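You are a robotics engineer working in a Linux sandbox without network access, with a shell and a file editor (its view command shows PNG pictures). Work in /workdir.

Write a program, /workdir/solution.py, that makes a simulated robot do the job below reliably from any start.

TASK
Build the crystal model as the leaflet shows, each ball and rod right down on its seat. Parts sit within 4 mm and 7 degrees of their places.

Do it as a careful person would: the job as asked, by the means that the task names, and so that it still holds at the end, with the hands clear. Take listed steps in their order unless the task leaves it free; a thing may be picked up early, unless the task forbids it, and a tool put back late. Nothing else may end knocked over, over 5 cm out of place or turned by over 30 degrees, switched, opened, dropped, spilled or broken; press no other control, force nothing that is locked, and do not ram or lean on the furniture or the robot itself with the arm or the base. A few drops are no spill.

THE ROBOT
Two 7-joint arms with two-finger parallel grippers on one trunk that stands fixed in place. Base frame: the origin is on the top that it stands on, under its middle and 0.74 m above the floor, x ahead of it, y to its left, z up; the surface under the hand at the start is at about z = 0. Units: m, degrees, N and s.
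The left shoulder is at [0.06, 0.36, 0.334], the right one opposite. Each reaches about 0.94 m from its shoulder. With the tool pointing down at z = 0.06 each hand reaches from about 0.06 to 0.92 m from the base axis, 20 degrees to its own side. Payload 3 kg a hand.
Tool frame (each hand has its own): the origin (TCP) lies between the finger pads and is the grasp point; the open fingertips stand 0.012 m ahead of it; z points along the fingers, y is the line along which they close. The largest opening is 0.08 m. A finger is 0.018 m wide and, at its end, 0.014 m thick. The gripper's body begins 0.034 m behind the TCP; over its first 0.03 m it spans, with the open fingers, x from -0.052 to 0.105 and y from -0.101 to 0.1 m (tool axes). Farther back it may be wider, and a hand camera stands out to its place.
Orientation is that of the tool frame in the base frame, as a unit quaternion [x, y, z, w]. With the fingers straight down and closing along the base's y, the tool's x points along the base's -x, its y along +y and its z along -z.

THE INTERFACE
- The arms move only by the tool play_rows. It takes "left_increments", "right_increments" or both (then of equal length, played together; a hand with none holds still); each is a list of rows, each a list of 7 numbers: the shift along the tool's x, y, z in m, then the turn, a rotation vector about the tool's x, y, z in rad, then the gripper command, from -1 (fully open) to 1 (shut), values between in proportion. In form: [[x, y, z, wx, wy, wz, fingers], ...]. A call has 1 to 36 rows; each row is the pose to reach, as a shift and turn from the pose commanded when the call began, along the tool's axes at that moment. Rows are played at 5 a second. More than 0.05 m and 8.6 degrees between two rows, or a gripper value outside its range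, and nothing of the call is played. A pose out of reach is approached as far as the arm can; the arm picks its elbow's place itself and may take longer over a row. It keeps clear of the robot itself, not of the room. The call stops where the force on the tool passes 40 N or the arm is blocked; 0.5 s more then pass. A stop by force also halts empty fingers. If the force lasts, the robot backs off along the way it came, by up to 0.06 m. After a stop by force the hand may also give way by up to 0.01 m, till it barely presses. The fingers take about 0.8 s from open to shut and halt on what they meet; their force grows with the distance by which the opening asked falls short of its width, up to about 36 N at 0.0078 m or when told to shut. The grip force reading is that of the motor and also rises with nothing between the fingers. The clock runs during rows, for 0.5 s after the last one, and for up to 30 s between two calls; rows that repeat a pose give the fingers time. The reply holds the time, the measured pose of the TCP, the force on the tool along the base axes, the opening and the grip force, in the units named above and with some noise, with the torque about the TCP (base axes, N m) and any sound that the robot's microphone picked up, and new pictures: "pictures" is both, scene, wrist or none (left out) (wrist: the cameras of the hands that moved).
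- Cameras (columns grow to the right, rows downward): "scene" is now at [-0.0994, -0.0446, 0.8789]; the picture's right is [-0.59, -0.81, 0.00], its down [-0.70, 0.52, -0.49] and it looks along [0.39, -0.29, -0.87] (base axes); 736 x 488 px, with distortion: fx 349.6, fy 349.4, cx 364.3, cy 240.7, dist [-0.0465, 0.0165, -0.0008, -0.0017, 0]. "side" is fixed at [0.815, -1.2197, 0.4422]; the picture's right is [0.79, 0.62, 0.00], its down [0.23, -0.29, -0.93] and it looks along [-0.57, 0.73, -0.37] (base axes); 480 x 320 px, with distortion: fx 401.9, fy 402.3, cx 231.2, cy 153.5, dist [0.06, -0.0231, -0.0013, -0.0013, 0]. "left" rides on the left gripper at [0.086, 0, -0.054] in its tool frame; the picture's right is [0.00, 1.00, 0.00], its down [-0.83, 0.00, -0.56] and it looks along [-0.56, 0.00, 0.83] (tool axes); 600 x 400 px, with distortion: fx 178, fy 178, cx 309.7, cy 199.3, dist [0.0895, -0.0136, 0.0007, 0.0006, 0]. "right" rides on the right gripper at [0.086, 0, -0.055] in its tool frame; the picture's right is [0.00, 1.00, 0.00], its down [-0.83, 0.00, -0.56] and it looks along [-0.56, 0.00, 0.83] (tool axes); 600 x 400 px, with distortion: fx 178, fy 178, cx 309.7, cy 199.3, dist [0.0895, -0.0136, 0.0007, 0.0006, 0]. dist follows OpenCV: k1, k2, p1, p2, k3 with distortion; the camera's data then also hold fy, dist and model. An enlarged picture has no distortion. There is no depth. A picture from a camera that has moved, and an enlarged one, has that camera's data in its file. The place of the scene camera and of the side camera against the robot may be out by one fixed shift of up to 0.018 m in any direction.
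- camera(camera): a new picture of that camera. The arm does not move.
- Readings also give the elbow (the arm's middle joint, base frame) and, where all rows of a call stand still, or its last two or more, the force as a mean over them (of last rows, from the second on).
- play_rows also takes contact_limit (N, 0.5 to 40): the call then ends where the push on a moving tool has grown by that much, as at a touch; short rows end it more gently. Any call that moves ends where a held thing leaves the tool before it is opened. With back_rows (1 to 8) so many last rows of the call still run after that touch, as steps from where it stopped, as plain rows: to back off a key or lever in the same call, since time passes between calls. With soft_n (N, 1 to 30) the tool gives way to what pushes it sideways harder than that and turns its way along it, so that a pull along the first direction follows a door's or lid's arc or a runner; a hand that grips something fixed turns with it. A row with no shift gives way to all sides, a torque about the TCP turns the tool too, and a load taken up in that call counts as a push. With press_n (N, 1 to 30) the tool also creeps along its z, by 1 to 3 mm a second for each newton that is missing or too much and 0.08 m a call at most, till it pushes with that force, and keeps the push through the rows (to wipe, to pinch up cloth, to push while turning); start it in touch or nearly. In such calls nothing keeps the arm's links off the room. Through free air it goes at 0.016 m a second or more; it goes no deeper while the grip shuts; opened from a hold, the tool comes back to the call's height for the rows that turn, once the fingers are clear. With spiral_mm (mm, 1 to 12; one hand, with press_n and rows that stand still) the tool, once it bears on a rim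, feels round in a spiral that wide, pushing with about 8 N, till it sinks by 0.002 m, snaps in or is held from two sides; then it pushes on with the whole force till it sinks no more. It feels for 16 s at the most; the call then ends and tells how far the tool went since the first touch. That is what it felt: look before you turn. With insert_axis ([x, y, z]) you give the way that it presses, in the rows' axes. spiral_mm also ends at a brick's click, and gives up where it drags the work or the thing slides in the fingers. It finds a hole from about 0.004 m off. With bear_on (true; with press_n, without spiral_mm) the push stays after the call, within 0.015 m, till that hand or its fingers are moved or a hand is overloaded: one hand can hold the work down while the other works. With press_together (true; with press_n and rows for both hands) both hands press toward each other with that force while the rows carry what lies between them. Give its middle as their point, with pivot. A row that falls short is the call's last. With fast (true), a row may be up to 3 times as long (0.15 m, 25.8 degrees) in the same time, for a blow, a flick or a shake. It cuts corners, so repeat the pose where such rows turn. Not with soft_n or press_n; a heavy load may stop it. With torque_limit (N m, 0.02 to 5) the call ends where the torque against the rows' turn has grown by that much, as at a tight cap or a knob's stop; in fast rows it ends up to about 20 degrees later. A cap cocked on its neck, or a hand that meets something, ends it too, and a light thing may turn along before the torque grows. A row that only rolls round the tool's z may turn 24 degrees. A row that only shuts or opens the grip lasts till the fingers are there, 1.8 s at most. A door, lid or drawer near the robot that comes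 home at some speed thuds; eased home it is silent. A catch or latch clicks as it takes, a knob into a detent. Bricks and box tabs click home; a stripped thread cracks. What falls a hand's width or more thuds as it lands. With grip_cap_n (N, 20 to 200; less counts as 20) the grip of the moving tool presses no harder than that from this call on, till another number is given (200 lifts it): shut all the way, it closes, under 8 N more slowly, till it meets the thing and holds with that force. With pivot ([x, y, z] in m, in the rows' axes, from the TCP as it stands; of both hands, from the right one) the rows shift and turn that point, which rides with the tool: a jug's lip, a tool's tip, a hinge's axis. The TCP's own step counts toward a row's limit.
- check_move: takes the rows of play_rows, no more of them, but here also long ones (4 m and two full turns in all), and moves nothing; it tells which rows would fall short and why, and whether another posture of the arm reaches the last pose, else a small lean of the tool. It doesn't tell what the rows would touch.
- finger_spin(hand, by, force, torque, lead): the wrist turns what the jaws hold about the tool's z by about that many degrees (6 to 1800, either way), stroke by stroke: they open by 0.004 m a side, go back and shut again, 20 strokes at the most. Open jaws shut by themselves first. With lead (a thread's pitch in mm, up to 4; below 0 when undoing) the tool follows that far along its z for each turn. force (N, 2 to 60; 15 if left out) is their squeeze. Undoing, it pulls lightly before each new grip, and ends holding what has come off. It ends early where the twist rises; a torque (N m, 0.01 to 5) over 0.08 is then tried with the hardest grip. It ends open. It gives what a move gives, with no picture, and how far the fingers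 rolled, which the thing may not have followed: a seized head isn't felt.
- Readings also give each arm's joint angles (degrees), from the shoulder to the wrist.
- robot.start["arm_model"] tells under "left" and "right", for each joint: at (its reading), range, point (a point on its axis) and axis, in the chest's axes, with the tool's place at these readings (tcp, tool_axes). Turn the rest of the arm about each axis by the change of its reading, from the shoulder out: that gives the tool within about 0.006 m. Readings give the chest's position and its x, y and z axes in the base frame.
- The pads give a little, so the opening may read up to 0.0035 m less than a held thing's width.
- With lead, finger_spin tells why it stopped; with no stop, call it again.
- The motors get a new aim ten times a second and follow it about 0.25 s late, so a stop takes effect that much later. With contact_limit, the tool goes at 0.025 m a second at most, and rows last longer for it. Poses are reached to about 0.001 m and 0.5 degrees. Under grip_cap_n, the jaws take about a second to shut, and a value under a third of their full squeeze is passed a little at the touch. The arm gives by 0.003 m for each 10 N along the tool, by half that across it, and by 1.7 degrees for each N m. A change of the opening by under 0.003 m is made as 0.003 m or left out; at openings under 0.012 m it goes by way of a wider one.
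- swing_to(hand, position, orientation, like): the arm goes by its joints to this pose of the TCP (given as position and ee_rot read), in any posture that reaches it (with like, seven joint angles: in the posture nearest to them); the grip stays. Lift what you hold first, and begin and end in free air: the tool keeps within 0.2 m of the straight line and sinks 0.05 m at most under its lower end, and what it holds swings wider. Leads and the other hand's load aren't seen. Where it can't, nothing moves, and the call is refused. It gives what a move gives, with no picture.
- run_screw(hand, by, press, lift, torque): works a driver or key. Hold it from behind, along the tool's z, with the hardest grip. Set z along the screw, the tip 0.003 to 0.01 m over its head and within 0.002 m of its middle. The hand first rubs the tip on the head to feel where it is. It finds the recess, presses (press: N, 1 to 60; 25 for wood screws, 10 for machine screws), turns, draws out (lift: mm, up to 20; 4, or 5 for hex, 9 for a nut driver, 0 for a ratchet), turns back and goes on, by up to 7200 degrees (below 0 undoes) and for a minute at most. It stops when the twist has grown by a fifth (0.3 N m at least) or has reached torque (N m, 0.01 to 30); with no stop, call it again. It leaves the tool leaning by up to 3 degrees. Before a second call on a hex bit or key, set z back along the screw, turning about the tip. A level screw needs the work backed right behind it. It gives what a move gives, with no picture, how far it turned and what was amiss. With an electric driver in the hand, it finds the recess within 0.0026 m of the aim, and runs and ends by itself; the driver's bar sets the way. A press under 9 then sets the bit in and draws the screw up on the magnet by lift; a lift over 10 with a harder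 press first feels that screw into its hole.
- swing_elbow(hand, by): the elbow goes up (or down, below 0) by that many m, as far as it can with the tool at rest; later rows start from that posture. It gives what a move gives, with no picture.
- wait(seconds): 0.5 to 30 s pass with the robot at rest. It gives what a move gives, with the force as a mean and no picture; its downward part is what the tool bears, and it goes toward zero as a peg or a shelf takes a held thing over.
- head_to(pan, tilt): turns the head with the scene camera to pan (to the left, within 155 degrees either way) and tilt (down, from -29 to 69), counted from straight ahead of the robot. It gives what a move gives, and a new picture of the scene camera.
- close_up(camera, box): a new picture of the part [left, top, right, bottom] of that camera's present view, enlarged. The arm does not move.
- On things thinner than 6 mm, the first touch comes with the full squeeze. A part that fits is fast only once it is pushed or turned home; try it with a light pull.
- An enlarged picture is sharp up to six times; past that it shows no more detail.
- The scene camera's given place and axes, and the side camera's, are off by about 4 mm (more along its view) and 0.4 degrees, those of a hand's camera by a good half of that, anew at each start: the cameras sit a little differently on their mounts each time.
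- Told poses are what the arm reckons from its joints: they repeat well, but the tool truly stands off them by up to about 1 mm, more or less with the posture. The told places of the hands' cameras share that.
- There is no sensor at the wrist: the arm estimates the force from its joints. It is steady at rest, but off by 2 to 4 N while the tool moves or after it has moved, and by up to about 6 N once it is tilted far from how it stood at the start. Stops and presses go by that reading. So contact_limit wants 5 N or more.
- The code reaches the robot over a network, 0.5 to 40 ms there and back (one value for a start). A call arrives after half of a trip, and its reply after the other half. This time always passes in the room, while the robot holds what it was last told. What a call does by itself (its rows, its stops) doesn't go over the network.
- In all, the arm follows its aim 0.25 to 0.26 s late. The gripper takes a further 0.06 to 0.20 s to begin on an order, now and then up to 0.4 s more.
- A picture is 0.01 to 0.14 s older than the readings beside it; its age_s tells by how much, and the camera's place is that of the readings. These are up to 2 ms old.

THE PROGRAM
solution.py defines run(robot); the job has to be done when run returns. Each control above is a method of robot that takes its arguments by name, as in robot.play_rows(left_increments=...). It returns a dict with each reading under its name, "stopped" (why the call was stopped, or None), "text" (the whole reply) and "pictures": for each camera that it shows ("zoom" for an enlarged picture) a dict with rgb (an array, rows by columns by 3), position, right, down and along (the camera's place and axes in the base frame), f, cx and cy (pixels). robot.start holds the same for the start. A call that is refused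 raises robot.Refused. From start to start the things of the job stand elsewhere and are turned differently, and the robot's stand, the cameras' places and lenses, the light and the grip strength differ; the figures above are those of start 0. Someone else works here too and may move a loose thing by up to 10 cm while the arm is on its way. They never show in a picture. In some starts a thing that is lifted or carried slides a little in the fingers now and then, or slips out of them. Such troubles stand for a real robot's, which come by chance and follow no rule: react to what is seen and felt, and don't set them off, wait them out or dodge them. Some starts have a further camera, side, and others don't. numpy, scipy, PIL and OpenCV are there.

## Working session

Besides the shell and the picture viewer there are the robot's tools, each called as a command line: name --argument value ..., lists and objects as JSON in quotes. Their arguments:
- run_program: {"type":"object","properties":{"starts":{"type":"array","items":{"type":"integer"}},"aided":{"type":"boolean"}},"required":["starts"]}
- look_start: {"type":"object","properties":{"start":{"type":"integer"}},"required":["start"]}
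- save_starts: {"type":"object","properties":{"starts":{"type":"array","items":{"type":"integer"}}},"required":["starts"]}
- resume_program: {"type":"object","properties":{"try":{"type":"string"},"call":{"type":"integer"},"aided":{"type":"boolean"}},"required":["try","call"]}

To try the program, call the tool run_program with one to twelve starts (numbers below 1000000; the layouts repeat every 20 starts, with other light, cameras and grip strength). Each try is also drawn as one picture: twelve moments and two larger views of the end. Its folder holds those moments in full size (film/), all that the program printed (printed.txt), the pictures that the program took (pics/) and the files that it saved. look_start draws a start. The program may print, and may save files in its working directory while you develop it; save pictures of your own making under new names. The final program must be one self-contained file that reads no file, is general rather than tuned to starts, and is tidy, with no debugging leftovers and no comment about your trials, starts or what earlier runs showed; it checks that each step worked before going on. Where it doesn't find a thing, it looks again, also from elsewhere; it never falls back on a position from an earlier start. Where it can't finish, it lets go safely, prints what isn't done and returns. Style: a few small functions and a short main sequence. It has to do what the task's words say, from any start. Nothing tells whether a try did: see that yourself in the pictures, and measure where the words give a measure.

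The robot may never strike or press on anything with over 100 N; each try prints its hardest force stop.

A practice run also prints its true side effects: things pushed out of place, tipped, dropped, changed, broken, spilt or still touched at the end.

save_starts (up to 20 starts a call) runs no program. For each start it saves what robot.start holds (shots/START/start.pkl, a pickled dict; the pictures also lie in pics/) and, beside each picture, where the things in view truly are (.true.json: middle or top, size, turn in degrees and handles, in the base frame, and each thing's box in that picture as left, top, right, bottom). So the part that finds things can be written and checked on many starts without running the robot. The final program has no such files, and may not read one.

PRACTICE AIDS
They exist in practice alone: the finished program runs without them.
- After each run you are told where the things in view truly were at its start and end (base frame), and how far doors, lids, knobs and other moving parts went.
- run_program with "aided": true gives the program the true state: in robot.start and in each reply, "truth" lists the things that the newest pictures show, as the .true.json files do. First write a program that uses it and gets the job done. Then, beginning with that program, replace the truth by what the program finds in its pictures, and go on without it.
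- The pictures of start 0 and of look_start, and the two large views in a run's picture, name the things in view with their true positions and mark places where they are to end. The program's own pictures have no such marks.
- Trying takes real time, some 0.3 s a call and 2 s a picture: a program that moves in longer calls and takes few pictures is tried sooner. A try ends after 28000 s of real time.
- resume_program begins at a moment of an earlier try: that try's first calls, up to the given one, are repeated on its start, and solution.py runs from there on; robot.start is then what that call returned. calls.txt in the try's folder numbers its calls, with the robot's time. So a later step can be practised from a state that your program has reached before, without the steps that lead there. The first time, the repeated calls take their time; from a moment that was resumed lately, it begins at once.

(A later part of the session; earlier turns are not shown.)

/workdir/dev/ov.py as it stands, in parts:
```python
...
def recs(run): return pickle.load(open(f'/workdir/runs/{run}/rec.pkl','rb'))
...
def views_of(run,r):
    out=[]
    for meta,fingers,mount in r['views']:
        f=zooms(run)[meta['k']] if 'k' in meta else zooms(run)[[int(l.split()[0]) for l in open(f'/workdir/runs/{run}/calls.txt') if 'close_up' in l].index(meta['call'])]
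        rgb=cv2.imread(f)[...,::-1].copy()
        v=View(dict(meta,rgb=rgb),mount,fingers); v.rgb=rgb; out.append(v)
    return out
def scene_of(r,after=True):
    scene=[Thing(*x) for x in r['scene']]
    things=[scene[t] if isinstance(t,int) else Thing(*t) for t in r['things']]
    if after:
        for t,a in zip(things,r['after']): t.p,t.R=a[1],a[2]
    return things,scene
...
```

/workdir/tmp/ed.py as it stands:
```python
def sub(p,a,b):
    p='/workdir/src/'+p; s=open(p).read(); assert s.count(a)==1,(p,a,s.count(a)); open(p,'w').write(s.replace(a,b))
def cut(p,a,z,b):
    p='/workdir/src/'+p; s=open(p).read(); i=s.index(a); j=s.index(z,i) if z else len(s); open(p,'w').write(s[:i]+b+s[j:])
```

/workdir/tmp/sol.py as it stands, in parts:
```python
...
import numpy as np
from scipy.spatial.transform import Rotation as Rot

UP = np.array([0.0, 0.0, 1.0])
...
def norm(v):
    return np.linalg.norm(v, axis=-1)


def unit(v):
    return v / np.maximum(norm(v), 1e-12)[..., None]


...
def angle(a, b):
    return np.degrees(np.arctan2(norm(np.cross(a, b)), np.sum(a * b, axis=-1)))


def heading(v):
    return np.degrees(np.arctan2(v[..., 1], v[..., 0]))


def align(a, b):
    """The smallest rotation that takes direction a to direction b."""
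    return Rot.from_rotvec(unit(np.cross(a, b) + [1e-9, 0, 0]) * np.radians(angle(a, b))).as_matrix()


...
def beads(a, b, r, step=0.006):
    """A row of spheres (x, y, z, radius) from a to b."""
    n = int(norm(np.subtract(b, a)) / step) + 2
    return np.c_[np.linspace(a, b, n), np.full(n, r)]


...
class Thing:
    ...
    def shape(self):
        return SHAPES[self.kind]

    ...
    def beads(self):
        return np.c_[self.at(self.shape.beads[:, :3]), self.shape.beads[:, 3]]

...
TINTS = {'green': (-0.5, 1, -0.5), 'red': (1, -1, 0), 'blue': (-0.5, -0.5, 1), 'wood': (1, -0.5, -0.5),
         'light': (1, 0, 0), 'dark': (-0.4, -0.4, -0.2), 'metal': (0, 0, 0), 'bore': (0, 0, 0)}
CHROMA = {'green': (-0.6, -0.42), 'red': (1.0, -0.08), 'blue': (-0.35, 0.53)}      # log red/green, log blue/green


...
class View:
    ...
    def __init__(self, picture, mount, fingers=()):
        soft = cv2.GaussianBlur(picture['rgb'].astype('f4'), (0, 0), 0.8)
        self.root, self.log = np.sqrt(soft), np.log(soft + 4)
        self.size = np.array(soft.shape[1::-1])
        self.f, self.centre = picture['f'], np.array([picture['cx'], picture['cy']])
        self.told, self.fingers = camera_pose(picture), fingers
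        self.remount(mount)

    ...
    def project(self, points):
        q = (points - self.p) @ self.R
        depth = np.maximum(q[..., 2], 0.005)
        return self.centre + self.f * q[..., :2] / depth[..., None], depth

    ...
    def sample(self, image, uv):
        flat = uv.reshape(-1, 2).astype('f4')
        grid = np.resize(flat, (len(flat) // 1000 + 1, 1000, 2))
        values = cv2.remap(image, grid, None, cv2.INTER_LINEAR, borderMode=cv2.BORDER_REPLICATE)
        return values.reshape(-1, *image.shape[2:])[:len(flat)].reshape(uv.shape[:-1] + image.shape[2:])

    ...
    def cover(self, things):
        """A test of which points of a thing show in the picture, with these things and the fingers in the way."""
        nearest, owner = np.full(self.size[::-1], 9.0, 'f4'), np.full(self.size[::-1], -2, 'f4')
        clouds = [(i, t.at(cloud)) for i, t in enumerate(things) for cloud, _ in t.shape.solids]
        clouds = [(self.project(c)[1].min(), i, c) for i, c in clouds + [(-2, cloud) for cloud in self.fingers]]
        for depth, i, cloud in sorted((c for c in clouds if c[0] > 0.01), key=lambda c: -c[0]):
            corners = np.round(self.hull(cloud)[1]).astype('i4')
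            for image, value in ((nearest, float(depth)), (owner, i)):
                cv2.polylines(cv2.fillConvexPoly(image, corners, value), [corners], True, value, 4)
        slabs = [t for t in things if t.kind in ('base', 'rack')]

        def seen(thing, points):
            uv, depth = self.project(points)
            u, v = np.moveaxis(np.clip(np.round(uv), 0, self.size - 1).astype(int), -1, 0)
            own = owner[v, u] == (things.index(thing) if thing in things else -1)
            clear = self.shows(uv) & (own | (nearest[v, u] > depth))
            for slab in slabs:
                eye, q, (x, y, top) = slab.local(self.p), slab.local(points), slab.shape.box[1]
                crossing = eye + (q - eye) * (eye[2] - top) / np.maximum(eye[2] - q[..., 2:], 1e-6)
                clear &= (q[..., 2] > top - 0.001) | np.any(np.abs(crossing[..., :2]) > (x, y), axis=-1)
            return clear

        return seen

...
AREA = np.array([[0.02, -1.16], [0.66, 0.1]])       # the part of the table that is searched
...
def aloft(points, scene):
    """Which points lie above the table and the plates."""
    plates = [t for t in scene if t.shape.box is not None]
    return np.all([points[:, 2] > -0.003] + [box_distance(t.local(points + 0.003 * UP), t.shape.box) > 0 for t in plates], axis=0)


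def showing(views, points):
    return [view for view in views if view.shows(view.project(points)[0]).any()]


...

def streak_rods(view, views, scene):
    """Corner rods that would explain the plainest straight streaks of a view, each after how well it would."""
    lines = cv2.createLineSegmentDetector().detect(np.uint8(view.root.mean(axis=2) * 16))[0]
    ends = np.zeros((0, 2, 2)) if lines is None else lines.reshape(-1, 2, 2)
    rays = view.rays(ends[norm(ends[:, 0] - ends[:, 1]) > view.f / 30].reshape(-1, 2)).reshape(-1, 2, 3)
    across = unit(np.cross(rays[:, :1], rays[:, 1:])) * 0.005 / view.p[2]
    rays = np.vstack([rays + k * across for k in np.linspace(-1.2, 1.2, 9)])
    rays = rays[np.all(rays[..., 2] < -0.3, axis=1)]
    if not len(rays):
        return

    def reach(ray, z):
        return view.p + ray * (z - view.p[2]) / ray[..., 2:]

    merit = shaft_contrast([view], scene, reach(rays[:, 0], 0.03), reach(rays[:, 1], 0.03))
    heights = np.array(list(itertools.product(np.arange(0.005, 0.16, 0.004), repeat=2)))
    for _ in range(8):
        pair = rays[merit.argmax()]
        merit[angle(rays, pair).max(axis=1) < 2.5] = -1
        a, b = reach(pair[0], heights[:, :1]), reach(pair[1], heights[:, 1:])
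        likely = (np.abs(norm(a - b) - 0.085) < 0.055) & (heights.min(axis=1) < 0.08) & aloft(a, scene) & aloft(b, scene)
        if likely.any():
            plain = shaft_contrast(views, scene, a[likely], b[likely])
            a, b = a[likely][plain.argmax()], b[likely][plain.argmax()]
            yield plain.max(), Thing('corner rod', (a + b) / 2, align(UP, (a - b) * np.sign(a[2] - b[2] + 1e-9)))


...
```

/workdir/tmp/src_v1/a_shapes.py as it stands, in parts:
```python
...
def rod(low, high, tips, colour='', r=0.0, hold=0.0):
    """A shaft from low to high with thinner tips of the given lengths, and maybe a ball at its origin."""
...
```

View /workdir/tmp/a.png

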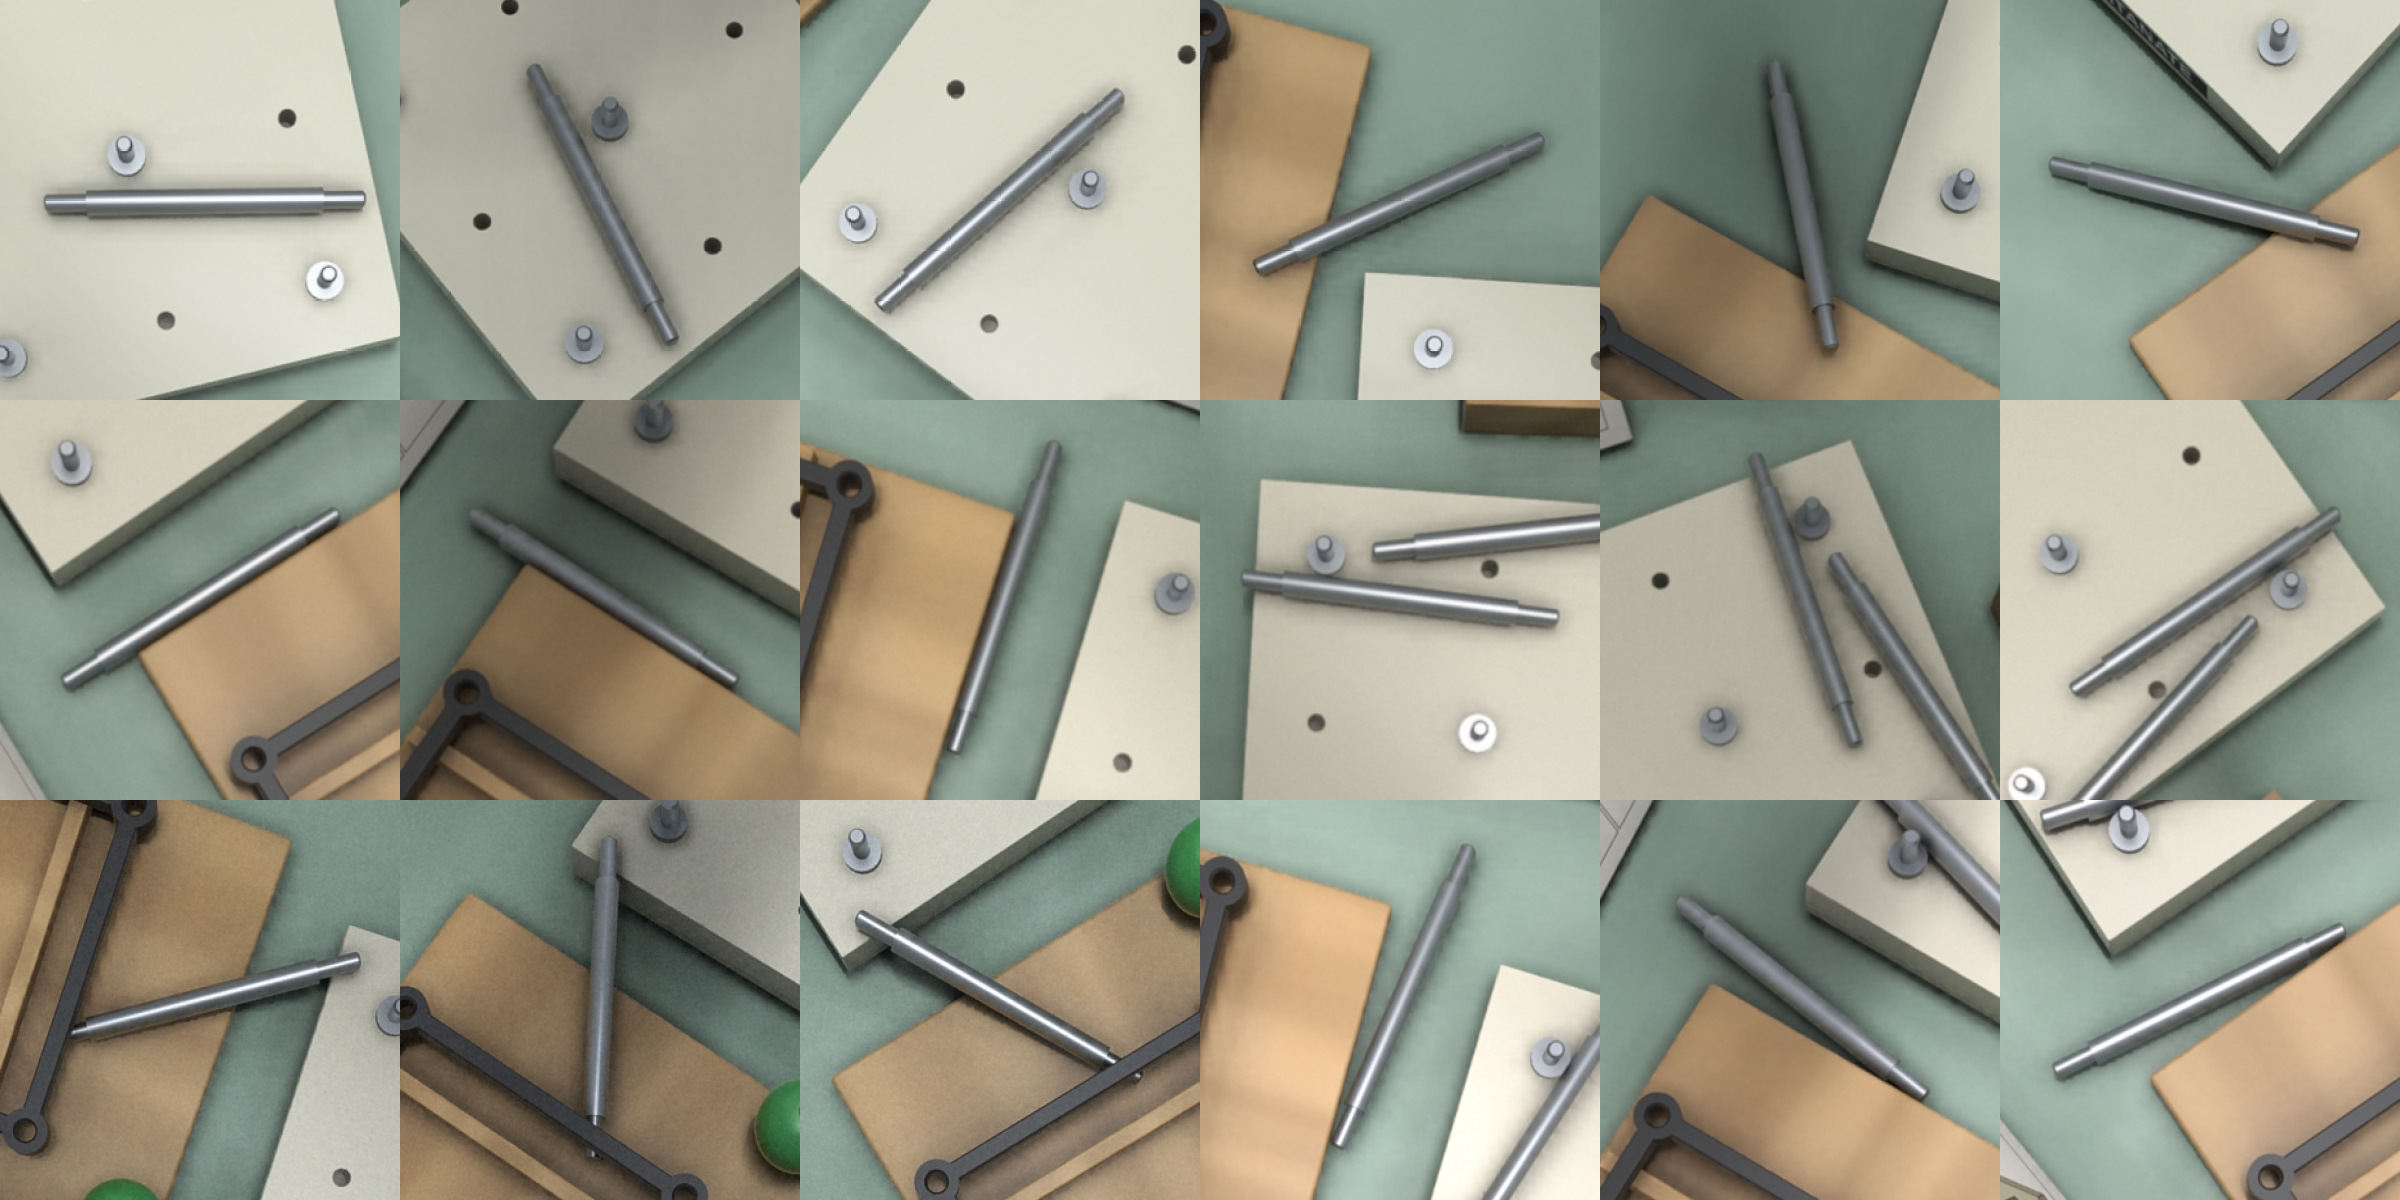

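```bash
cd /workdir; cat > tmp/t51.py <<'E'
import sys; sys.path.insert(0,'/workdir/dev')
from ov import *
ims=[]
for s,i in ((101,11),(101,12),(103,10),(103,11),(104,11),(105,11)):
    run=f'021_start{s}'; R=recs(run); r=R[i]; V=views_of(run,r); c=np.array(r['truth']['centre'])
    for v in V[:3]:
        uv,d=v.project(c); h=int(0.085*v.f/d); u,w=uv.astype(int)
        t=v.log@np.float32([0.2,-1,0.8]); g=np.uint8(np.clip(128+t*600,0,255))
        im=cv2.copyMakeBorder(cv2.applyColorMap(g,cv2.COLORMAP_TURBO),h,h,h,h,cv2.BORDER_CONSTANT)[w:w+2*h,u:u+2*h]
        ims.append(cv2.resize(im,(300,300),interpolation=cv2.INTER_AREA))
while len(ims)%6: ims.append(0*ims[0])
cv2.imwrite('tmp/a.png',np.vstack([np.hstack(ims[k:k+6]) for k in range(0,len(ims),6)]))
import glob
fs=sorted(glob.glob('shots/*/pics/*scene.png'))[:24]
print(len(fs))
ims=[cv2.resize(cv2.imread(f),(300,200),interpolation=cv2.INTER_AREA) for f in fs]
while len(ims)%6: ims.append(0*ims[0])
cv2.imwrite('tmp/b.png',np.vstack([np.hstack(ims[k:k+6]) for k in range(0,len(ims),6)]))
E
python3 tmp/t51.py
```

```text
20
```

View /workdir/tmp/a.png

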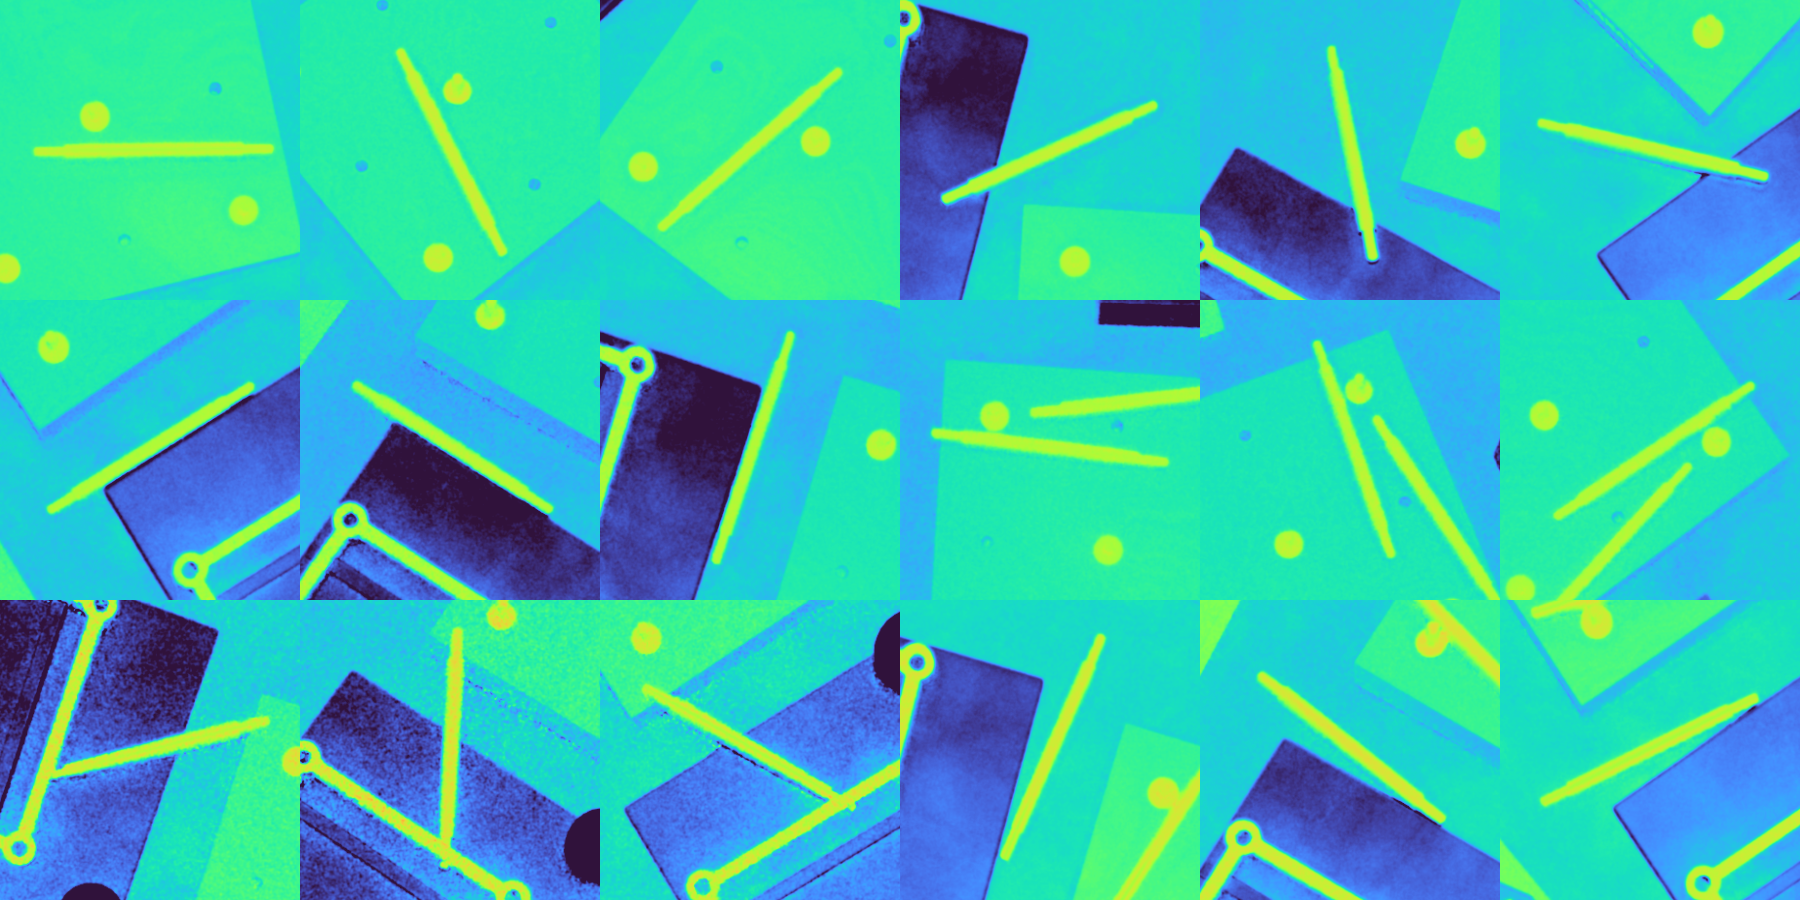

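View /workdir/tmp/b.png

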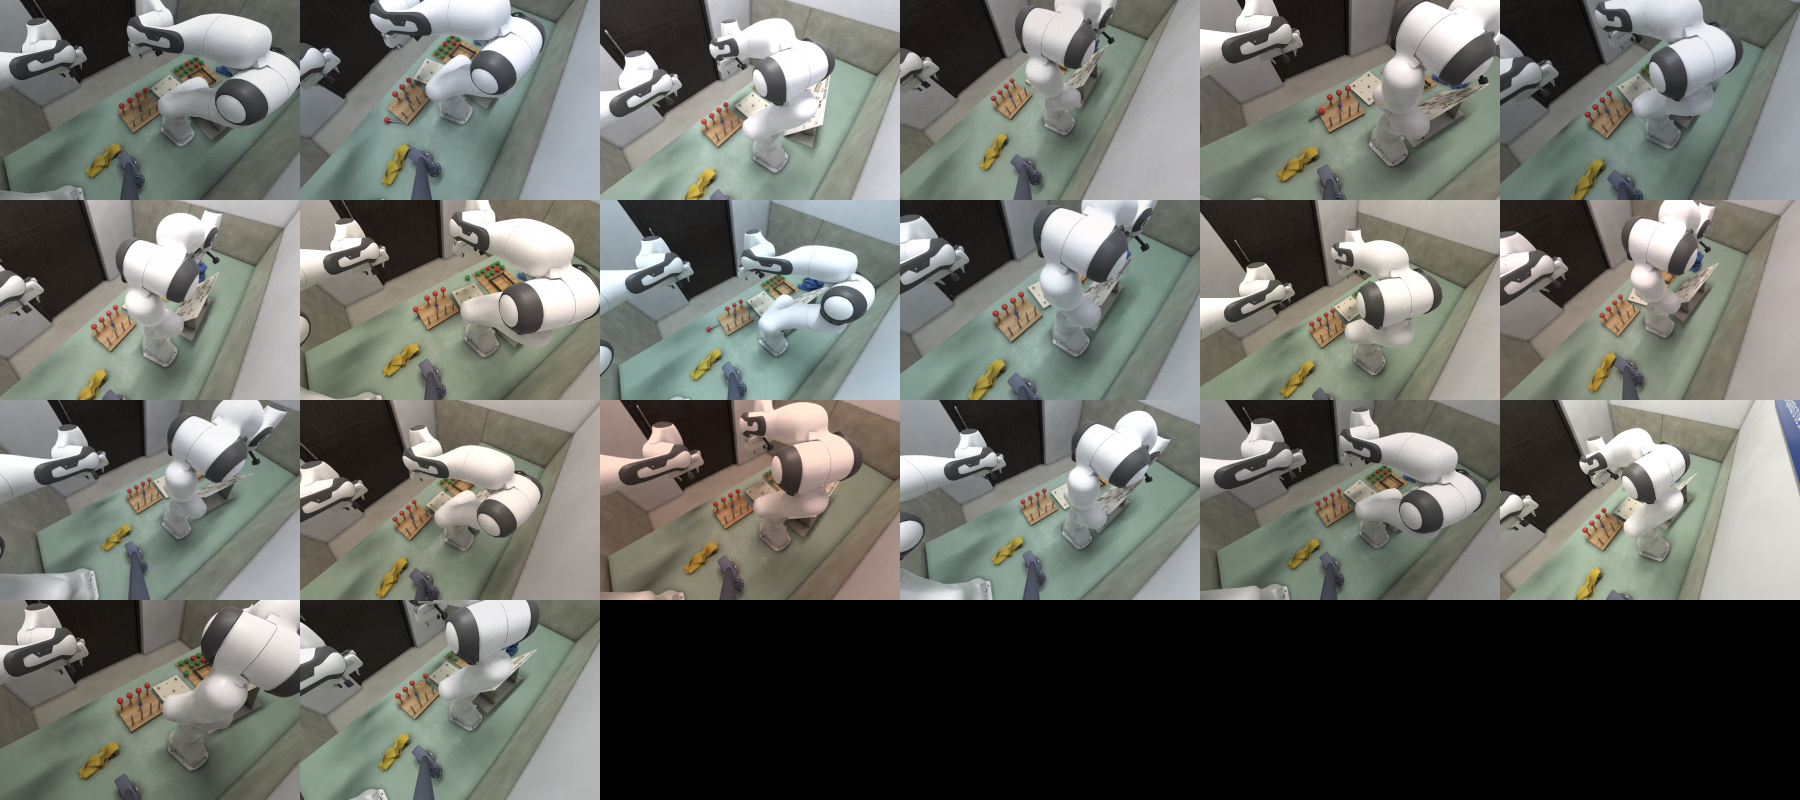

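```bash
cd /workdir; cp -r src tmp/src_v4; cat tmp/ed.py; cat dev/vis.py | head -40; cat tmp/t44.py; grep -n "contrast(" src/*.py
```

```text
def sub(p,a,b):
    p='/workdir/src/'+p; s=open(p).read(); assert s.count(a)==1,(p,a,s.count(a)); open(p,'w').write(s.replace(a,b))
def cut(p,a,z,b):
    p='/workdir/src/'+p; s=open(p).read(); i=s.index(a); j=s.index(z,i) if z else len(s); open(p,'w').write(s[:i]+b+s[j:])
import sys,pickle,glob,time,numpy as np,cv2,json
np.set_printoptions(precision=4,suppress=True,linewidth=170)
src=''.join(open(f).read() for f in sorted(glob.glob('/workdir/src/*.py')))
open('/workdir/tmp/sol.py','w').write(src)
sys.path.insert(0,'/workdir/tmp')
from sol import *
def load(d): return {n:(p,s) for n,p,s in pickle.load(open(d+'/log.pkl','rb'))}
def mkview(p,s,mount=np.zeros(6)):
    R=Rot.from_quat(s['right_ee_rot']).as_matrix(); P=np.array(s['right_position'])
    v=View(p,mount,[P+block(*b)@R.T for b in hand_boxes(s['right_finger_gap'])[:5]]); v.rgb=p['rgb']; return v
def draw(v,things,scene=None,sc=2,gain=1,color=(255,0,255),im=None):
    if im is None: im=cv2.resize(np.clip((v.root**2)[...,::-1]*gain,0,255).astype('u1'),None,fx=sc,fy=sc,interpolation=cv2.INTER_CUBIC)
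    seen=v.cover(things if scene is None else scene)
    for t in things:
        for q in v.project(outline(v,t,seen)[:,:3])[0]: cv2.circle(im,tuple(np.round(((q+.5)*sc-.5)*16).astype(int)),12,color,-1,cv2.LINE_AA,4)
    return im
def mont(ims,cols,out='/workdir/tmp/a.png',w=None):
    H,W=ims[0].shape[:2]
    if w: H=int(H*w/W); W=w
    ims=[cv2.resize(i,(W,H),interpolation=cv2.INTER_AREA) for i in ims]
    while len(ims)%cols: ims.append(ims[0]*0)
    cv2.imwrite(out,np.vstack([np.hstack(ims[r:r+cols]) for r in range(0,len(ims),cols)]))
def truth(k,name=None):
    T=pickle.load(open(f'/workdir/sv/{k}/log.pkl','rb'))[0][2]['truth']
    return [t for t in T if name is None or name in t['name']]
import sys; sys.path.insert(0,'/workdir/dev')
from ov import *
def d(s,x): return f'{s:.2f} {(x.p*1e3).round()} t{angle(x.axis,UP):.0f} h{heading(x.axis):.0f}'
for arg in sys.argv[1:]:
    run,sel=arg.split(':'); R=recs(run)
    for i in map(int,sel.split(',')):
        V=views_of(run,R[i]); sc=scene_of(R[i])[1][:-1]
        for name,v in (('1',V[:10]),('2',V[10:22]),('3',V[22:]),('1+2',V[:22])):
            t=time.time(); F=find_shafts(v,sc); print(run,i,name,len(v),f'{time.time()-t:.0f}s',[d(*f) for f in F[:3]],flush=True)
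src/b_vision.py:86:    def contrast(self, uv, normal, span):
src/c_find.py:74:def shaft_contrast(views, scene, a, b):
src/c_find.py:84:        plain = np.sqrt(view.contrast(left, normal, span) * view.contrast(right, normal, span))
src/c_find.py:92:    merit = np.mean([shaft_contrast(views, scene, part.p + low * ways, part.p + high * ways)
src/c_find.py:115:    merit = shaft_contrast([view], scene, reach(rays[:, 0], 0.03), reach(rays[:, 1], 0.03))
src/c_find.py:123:            plain = shaft_contrast(views, scene, a[likely], b[likely])
src/c_find.py:141:        ends = tries[shaft_contrast(views, scene, tries[:, 0], tries[:, 1]).argmax()]
src/c_find.py:157:def bore_contrast(part, views, scene, ways, held):
src/c_find.py:175:    merit = bore_contrast(part, views, scene, ways, held)
src/f_job.py:234:        plain, = bore_contrast(part, views, bench.things, part.axis[None], held=True)
```

```bash
cd /workdir/tmp; cat > e1.py <<'E'
from ed import *
sub('b_vision.py',"""         'light': (1, 0, 0), 'dark': (-0.4, -0.4, -0.2), 'metal': (0, 0, 0), 'bore': (0, 0, 0)}
""","""         'light': (1, 0, 0), 'dark': (-0.4, -0.4, -0.2), 'metal': (0, 0, 0), 'bore': (0, 0, 0)}
STEEL = (0.2, -1, 0.8)          # likewise for steel against the mat and the plates, whatever the shadows and highlights
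""")
sub('b_vision.py','''        """A test of which points of a thing show in the picture, with these things and the fingers in the way."""
''','''        """A test of which points of a thing show in the picture, with these things and the fingers in the way.
        Points of no thing must have nothing behind them either."""
''')
sub('b_vision.py',"(own | (nearest[v, u] > depth))","(own | (nearest[v, u] > (depth if thing else 8)))")
sub('b_vision.py',"""        self.size = np.array(soft.shape[1::-1])
""","""        self.steel = cv2.GaussianBlur(self.log @ np.float32(STEEL), (0, 0), 1.0)
        self.size = np.array(soft.shape[1::-1])
""")
cut('c_find.py','def streak_rods','def bore_contrast','''def shaft_judge(views, scene):
    """A function that tells how plainly a steel shaft shows, from 0 to 1, for each pair of end points a and b."""
    covers = {view: view.cover(scene) for view in views}

    def plainness(a, b):
        points = a[:, None] + np.linspace(0.01, 0.99, 14)[:, None] * (b - a)[:, None]
        total, count = np.zeros(len(a)), 8
        for view in showing(views, points):
            side = unit(np.cross((b - a)[:, None], points - view.p))
            tints = [view.sample(view.steel, view.project(points + k * side)[0]) for k in (-0.007, -0.002, 0.002, 0.007)]
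            rise = np.maximum(np.minimum(*tints[1:3]) - np.maximum(*tints[::3]), 0)
            seen = covers[view](None, points)
            total, count = total + np.sum(seen * np.tanh(rise / 0.06), axis=1), count + seen.sum(axis=1)
        return total / count

    return plainness


def steel_spots(views, scene):
    """Points low over the table at which most views show a narrow patch of steel that the scene doesn't explain."""
    (x0, y0), (x1, y1) = AREA
    grid = np.mgrid[x0:x1:0.005, y0:y1:0.005, 0.005:0.08:0.005].reshape(3, -1).T
    grid, total, count = grid[aloft(grid, scene)], 0, 1
    for view in views:
        ridges = cv2.morphologyEx(view.steel, cv2.MORPH_TOPHAT, np.ones((int(view.f / 20),) * 2))
        seen = view.cover(scene)(None, grid)
        total, count = total + seen * (view.sample(ridges, view.project(grid)[0]) > 0.06), count + seen
    return grid[total > 0.6 * count]


def hone_shaft(rod, plainness):
    """The corner rod moved to where it shows best nearby, after how well it does."""
    scatter, p, way = np.random.default_rng(0).normal(size=(2, 600, 3)) * (np.arange(600) > 0)[:, None], rod.p, rod.axis
    for spread in np.geomspace(0.006, 0.0004, 10):
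        P, ways = p + spread * (scatter[0] + 3 * np.outer(scatter[0] @ way, way)), unit(way + 14 * spread * scatter[1])
        merit = plainness(P - rod.shape.foot * ways, P + rod.shape.foot * ways)
        p, way = P[merit.argmax()], ways[merit.argmax()]
    return merit.max(), Thing(rod.kind, p, align(UP, way * np.sign(way[2])))


def find_shafts(views, scene):
    """What may be corner rods that lie or lean anywhere, each after how plainly it shows; the plainest first."""
    spots, plainness, found = steel_spots(views, scene), shaft_judge(views, scene), []
    pairs = spots[cKDTree(spots).query_pairs(0.1, output_type='ndarray')]
    pairs = np.random.default_rng(0).permutation(pairs[norm(pairs[:, 0] - pairs[:, 1]) > 0.04])[:20000]
    middles, ways = pairs.mean(axis=1), unit(pairs[:, 0] - pairs[:, 1])
    merit = plainness(middles - 0.05 * ways, middles + 0.05 * ways)
    while len(found) < 6 and merit.max(initial=0) > 0.2:
        best = merit.argmax()
        found.append(hone_shaft(Thing('corner rod', middles[best], align(UP, ways[best])), plainness))
        merit[np.min(norm(middles[:, None] - np.vstack([middles[best], found[-1][1].beads()[:, :3]])), axis=1) < 0.015] = 0
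    return sorted(found, key=lambda pair: -pair[0])


''')
sub('a_shapes.py','from scipy.spatial.transform','from scipy.spatial import cKDTree\nfrom scipy.spatial.transform')
E
python3 e1.py; cd ..; cat > tmp/t52.py <<'E'
import sys; sys.path.insert(0,'/workdir/dev')
from ov import *
import sol
def d(s,x): return f'{s:.2f} {(x.p*1e3).round(1)} t{angle(x.axis,UP):.0f} h{heading(x.axis):.0f}'
ims=[]
for s in map(int,sys.argv[1:]):
    run=f'021_start{s}'; R=recs(run); r=[r for r in R if r['who']=='data'][0]
    V=views_of(run,r); sc=scene_of(r)[1]
    print(s,'truth',[(np.round(np.array(t['centre'])*1e3).tolist(),t['tilt']) for t in r['truth']])
    for name,v in (('1',V[:10]),('2',V[10:22])):
        t=time.time(); n=len(steel_spots(v,sc)); t1=time.time(); F=find_shafts(v,sc); print('  ',name,n,f'{t1-t:.1f} {time.time()-t1:.0f}s',[d(*f) for f in F],flush=True)
E
python3 tmp/t52.py 101 102 103 104 105 106 107
```

```text
101 truth [([329.0, -518.0, 26.0], 90), ([180.0, -601.0, 10.0], 95)]
   1 1177 1.1 4s ['0.79 [ 181.  -601.1   13.4] t84 h-53', '0.73 [ 245.3 -373.3    8.1] t89 h8', '0.70 [ 320.2 -687.9   36.4] t19 h105', '0.67 [ 318.4 -741.6   34.8] t25 h93', '0.65 [ 319.6 -701.4   41.1] t31 h-96', '0.62 [ 332.3 -518.4   28.7] t90 h-4']
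   2 1237 1.3 4s ['0.80 [ 180.6 -600.7   12.4] t85 h-53', '0.74 [ 245.4 -373.1    7.9] t89 h8', '0.66 [ 318.1 -743.    33.4] t19 h120', '0.64 [ 319.7 -694.2   35.3] t17 h-79', '0.61 [ 319.9 -701.9   10.9] t35 h94', '0.59 [ 331.9 -518.4   28.9] t90 h176']
102 truth [([260.0, -365.0, 75.0], 7), ([297.0, -558.0, 26.0], 90)]
   1 1400 1.1 3s ['0.78 [203.  -49.2  48.3] t15 h-45', '0.78 [206.8 -17.1  35.5] t18 h-58', '0.78 [  246.2 -1033.    128.2] t15 h74', '0.77 [187.4  48.3   7.5] t24 h-62', '0.68 [ 278.8 -670.2    8.4] t90 h175', '0.68 [ 178.2 -407.5    7.8] t88 h3']
   2 1248 1.3 4s ['0.75 [ 278.8 -670.3    7.6] t90 h-5', '0.71 [ 176.8 -407.3    7.3] t90 h3', '0.71 [179.6  96.3   3.1] t27 h-24', '0.63 [199.7 -14.2  80.6] t26 h-75', '0.61 [ 297.1 -556.6   28.7] t90 h-15', '0.60 [208.3 -27.8  58.7] t28 h-78']
103 truth [([218.0, -621.0, 5.0], 90), ([236.0, -431.0, 26.0], 90)]
   1 1982 1.0 3s ['0.78 [197.5   1.   31.7] t18 h-72', '0.78 [146.   90.5  13.2] t29 h-68', '0.77 [172.6  70.2  34.1] t26 h-72', '0.77 [ 217.8 -619.5    7.7] t89 h-3', '0.76 [191.4  86.5  33.4] t27 h-78', '0.76 [197.5  47.5  55. ] t24 h-79']
   2 1500 1.2 3s ['0.78 [ 217.2 -619.7    7.5] t90 h-3', '0.78 [219.5  69.9  54.8] t20 h-28', '0.78 [177.9  78.1  41.2] t27 h-43', '0.77 [203.3  84.1  54.1] t22 h-32', '0.76 [224.7  42.1 121.3] t21 h-19', '0.61 [ 290.7 -400.1   28.4] t90 h10']
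104 truth [([345.0, -473.0, 26.0], 90), ([267.0, -655.0, 18.0], 84)]
   1 1715 1.0 3s ['0.78 [205.8 -11.6  73.8] t20 h-59', '0.78 [201.8  43.2   6.3] t23 h-67', '0.75 [200.4  27.   94.1] t25 h-60', '0.74 [ 267.3 -655.2   22.3] t85 h122', '0.73 [ 185.1 -383.1    6.9] t90 h13', '0.67 [ 270.6 -658.3   30.4] t63 h119']
   2 1366 1.2 4s ['0.79 [ 269.5 -659.2   19.6] t83 h121', '0.78 [208.   60.3  43. ] t25 h-18', '0.75 [181.8  96.4   1.2] t27 h-26', '0.73 [ 187.  -382.8    6.9] t90 h13', '0.70 [ 278.7 -673.1   60.5] t37 h120', '0.68 [ 262.8 -647.8   19.6] t72 h-58']
105 truth [([274.0, -559.0, 26.0], 90), ([227.0, -627.0, 5.0], 90)]
   1 1704 1.0 3s ['0.78 [202.1  -7.9  64.8] t19 h-62', '0.78 [201.3  42.8   8.8] t23 h-71', '0.77 [188.9  93.   24.8] t28 h-71', '0.75 [196.5  37.   76.1] t25 h-66', '0.75 [ 217.4 -625.5    8.3] t89 h-7', '0.69 [ 259.6 -355.2    8. ] t89 h-0']
   2 1351 1.2 4s ['0.78 [ 225.  -626.3    8. ] t89 h-7', '0.78 [211.6  60.8  61.7] t24 h-20', '0.78 [219.   51.8  63.2] t25 h-26', '0.76 [202.4  85.1  51.2] t26 h-27', '0.76 [210.5  48.   81. ] t25 h-15', '0.72 [ 258.7 -355.     7.7] t89 h-0']
106 truth [([321.0, -477.0, 32.0], 97), ([237.0, -614.0, 9.0], 95)]
   1 1596 1.0 3s ['0.78 [201.8  -4.2  53.8] t20 h-55', '0.78 [198.3  47.2   3.2] t23 h-64', '0.78 [ 235.9 -613.1   12.2] t84 h-34', '0.67 [ 360.1 -746.8   35.9] t26 h-108', '0.65 [ 319.9 -354.7   25.3] t85 h-97', '0.63 [194.9  48.   53.6] t26 h-64']
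   2 1250 1.3 4s ['0.79 [ 236.5 -613.4   11.9] t85 h-34', '0.78 [220.6  71.8  48.4] t26 h-21', '0.78 [211.7  53.3  39.5] t27 h-22', '0.70 [ 361.7 -714.4  112.5] t17 h-84', '0.66 [ 314.6 -394.6   27.4] t87 h-97', '0.65 [207.5  15.   66.6] t31 h-79']
107 truth [([315.0, -370.0, 75.0], 0), ([203.0, -535.0, 22.0], 106)]
   1 2578 1.0 3s ['0.78 [257.4 -19.4  39.2] t15 h-79', '0.78 [199.   33.4  26. ] t23 h-64', '0.78 [222.3  20.6  35.1] t21 h-70', '0.77 [205.4  82.1  31.9] t28 h-71', '0.76 [189.4  72.1  -0.3] t25 h-67', '0.67 [ 295.9 -413.2    9. ] t89 h-3']
   2 1688 1.2 4s ['0.78 [227.  105.5  -2.2] t23 h-34', '0.77 [212.6  82.1  43.6] t25 h-26', '0.72 [247.1  30.   91. ] t22 h-12', '0.64 [ 294.6 -413.2    7.8] t90 h-3', '0.54 [ 441.5 -752.5   42.5] t36 h-122', '0.53 [249.7   4.9  50.6] t31 h-100']
```

```bash
cd /workdir/tmp; cat > e1.py <<'E'
from ed import *
sub('c_find.py',"""            side = unit(np.cross((b - a)[:, None], points - view.p))
            tints = [view.sample(view.steel, view.project(points + k * side)[0]) for k in (-0.007, -0.002, 0.002, 0.007)]
""","""            side = np.cross(unit(b - a)[:, None], unit(points - view.p))
            tints = [view.sample(view.steel, view.project(points + k * unit(side))[0]) for k in (-0.007, -0.002, 0.002, 0.007)]
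""")
sub('c_find.py',"seen = covers[view](None, points)\n","seen = covers[view](None, points) * norm(side) ** 2\n")
E
python3 e1.py; cd ..; python3 tmp/t52.py 101 102 103 104 105 106 107; python3 dev/ov.py 021_start102 4 480 9:0,1,2,3,4,5,6,7,8,9,10,11 -r
```

```text
101 truth [([329.0, -518.0, 26.0], 90), ([180.0, -601.0, 10.0], 95)]
   1 1177 1.3 5s ['0.78 [ 181.4 -601.7   12.8] t84 h-53', '0.77 [ 180.6 -600.9   12.1] t84 h-53', '0.77 [ 181.4 -601.9   12.8] t82 h-52', '0.72 [ 245.4 -373.2    8.2] t89 h8', '0.61 [ 332.3 -518.4   28.7] t90 h-4', '0.48 [ 186.7 -605.    26. ] t69 h122']
   2 1237 1.4 5s ['0.79 [ 180.6 -600.7   12.4] t85 h-53', '0.74 [ 245.8 -373.2    8.2] t89 h8', '0.59 [ 330.4 -518.2   29.1] t90 h-4', '0.34 [ 335.1 -519.8   23.4] t59 h167', '0.25 [ 379.4 -695.2   25. ] t90 h176', '0.20 [ 371.8 -685.9   37.8] t65 h159']
102 truth [([260.0, -365.0, 75.0], 7), ([297.0, -558.0, 26.0], 90)]
   1 1400 1.0 4s ['0.68 [ 278.4 -670.2    8.2] t89 h175', '0.68 [ 169.1 -408.2    8.4] t89 h3', '0.41 [189.7  46.5  34.5] t60 h102', '0.36 [197.2  33.1  78. ] t80 h104', '0.35 [199.8  15.3  58.6] t69 h-74', '0.34 [196.4  19.3  32.1] t56 h-73']
   2 1248 1.2 4s ['0.75 [ 278.8 -670.3    7.6] t90 h-5', '0.71 [ 176.8 -407.3    7.3] t90 h3', '0.60 [ 298.  -556.8   28.9] t90 h-15', '0.33 [175.2  49.2  29.9] t89 h-97', '0.30 [196.4  62.7  67.9] t58 h63', '0.30 [199.8  20.6  11. ] t34 h-110']
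103 truth [([218.0, -621.0, 5.0], 90), ([236.0, -431.0, 26.0], 90)]
   1 1982 1.0 4s ['0.77 [ 217.8 -619.5    7.7] t89 h-3', '0.60 [ 277.7 -402.1   28.2] t89 h10', '0.58 [ 235.3 -429.7   28.2] t90 h-4', '0.52 [ 258.7 -419.9   75.4] t66 h2', '0.42 [ 305.2 -437.7    7.1] t68 h172', '0.34 [189.8  94.1   5. ] t79 h-75']
   2 1500 1.2 4s ['0.78 [ 217.2 -619.7    7.5] t90 h-3', '0.61 [ 290.7 -400.1   28.4] t90 h10', '0.61 [ 236.  -429.7   28.2] t90 h-4', '0.34 [187.8  97.3  15.6] t79 h-73', '0.32 [177.6 122.8   5. ] t62 h-96', '0.30 [169.5  77.2  21.2] t53 h-76']
104 truth [([345.0, -473.0, 26.0], 90), ([267.0, -655.0, 18.0], 84)]
   1 1715 1.0 5s ['0.74 [ 267.3 -655.2   22.3] t85 h122', '0.73 [ 254.9 -635.    24.6] t84 h-57', '0.73 [ 185.1 -383.1    6.9] t90 h13', '0.64 [ 274.7 -665.9   25.5] t63 h119', '0.58 [ 257.1 -636.4   29.8] t52 h-52', '0.58 [ 347.3 -474.4   29. ] t90 h157']
   2 1366 1.3 5s ['0.79 [ 269.7 -659.    19.9] t83 h122', '0.72 [ 186.2 -383.     6.8] t90 h13', '0.70 [ 257.7 -639.9   16.8] t84 h-57', '0.67 [ 257.8 -640.8   15.4] t81 h-58', '0.61 [ 281.8 -677.7   51.8] t38 h120', '0.58 [ 346.  -473.6   28.2] t90 h157']
105 truth [([274.0, -559.0, 26.0], 90), ([227.0, -627.0, 5.0], 90)]
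   1 1704 1.0 4s ['0.75 [ 217.4 -625.5    8.3] t89 h-7', '0.68 [ 259.7 -355.4    8.4] t89 h-1', '0.56 [ 273.1 -559.1   28.7] t90 h-16', '0.45 [188.5  93.9  38. ] t64 h103', '0.43 [187.9  94.1  33.4] t81 h104', '0.35 [195.8  68.   64.2] t74 h-75']
   2 1351 1.2 4s ['0.78 [ 224.9 -626.2    8.3] t90 h-7', '0.71 [ 258.7 -355.     7.7] t89 h-0', '0.58 [ 265.6 -556.7   29.4] t90 h164', '0.42 [ 300.  -565.2   22.6] t74 h167', '0.38 [206.4  80.1  62.1] t33 h83', '0.30 [193.4  51.3  48.1] t29 h-100']
106 truth [([321.0, -477.0, 32.0], 97), ([237.0, -614.0, 9.0], 95)]
   1 1596 0.9 4s ['0.77 [ 235.9 -613.1   12.2] t84 h-34', '0.77 [ 236.3 -613.2   12.3] t85 h-34', '0.64 [ 314.7 -395.    26.8] t87 h-97', '0.63 [ 319.6 -354.6   24.8] t85 h-97', '0.35 [190.3  85.   26.8] t73 h-74', '0.35 [ 326.7 -478.    46.3] t81 h4']
   2 1250 1.1 5s ['0.79 [ 236.2 -613.2   12.1] t85 h-34', '0.78 [ 236.1 -613.3   11.8] t85 h-34', '0.78 [ 236.4 -613.4   12.2] t85 h-34', '0.64 [ 313.7 -401.4   28.4] t87 h-97', '0.53 [ 326.1 -476.4   35.6] t84 h-174', '0.37 [211.2  90.7  60.9] t47 h81']
107 truth [([315.0, -370.0, 75.0], 0), ([203.0, -535.0, 22.0], 106)]
   1 2578 1.0 4s ['0.67 [ 295.9 -413.2    9. ] t89 h-3', '0.31 [242.5  32.2  32.4] t68 h-75', '0.30 [184.   58.8  49.4] t66 h161', '0.30 [237.3  52.1  -1.3] t80 h106', '0.28 [195.1  69.1   5.8] t60 h-35', '0.27 [239.   47.4  22.3] t82 h-75']
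   2 1688 1.2 4s ['0.64 [ 294.4 -413.1    8. ] t90 h-3', '0.34 [234.3  70.9  20.6] t88 h69', '0.33 [240.7  67.6  50.9] t64 h65', '0.30 [245.9  15.4  14. ] t28 h-105', '0.28 [243.3  81.5  67.6] t83 h-94', '0.28 [227.7  25.3  43.3] t48 h-73']
```

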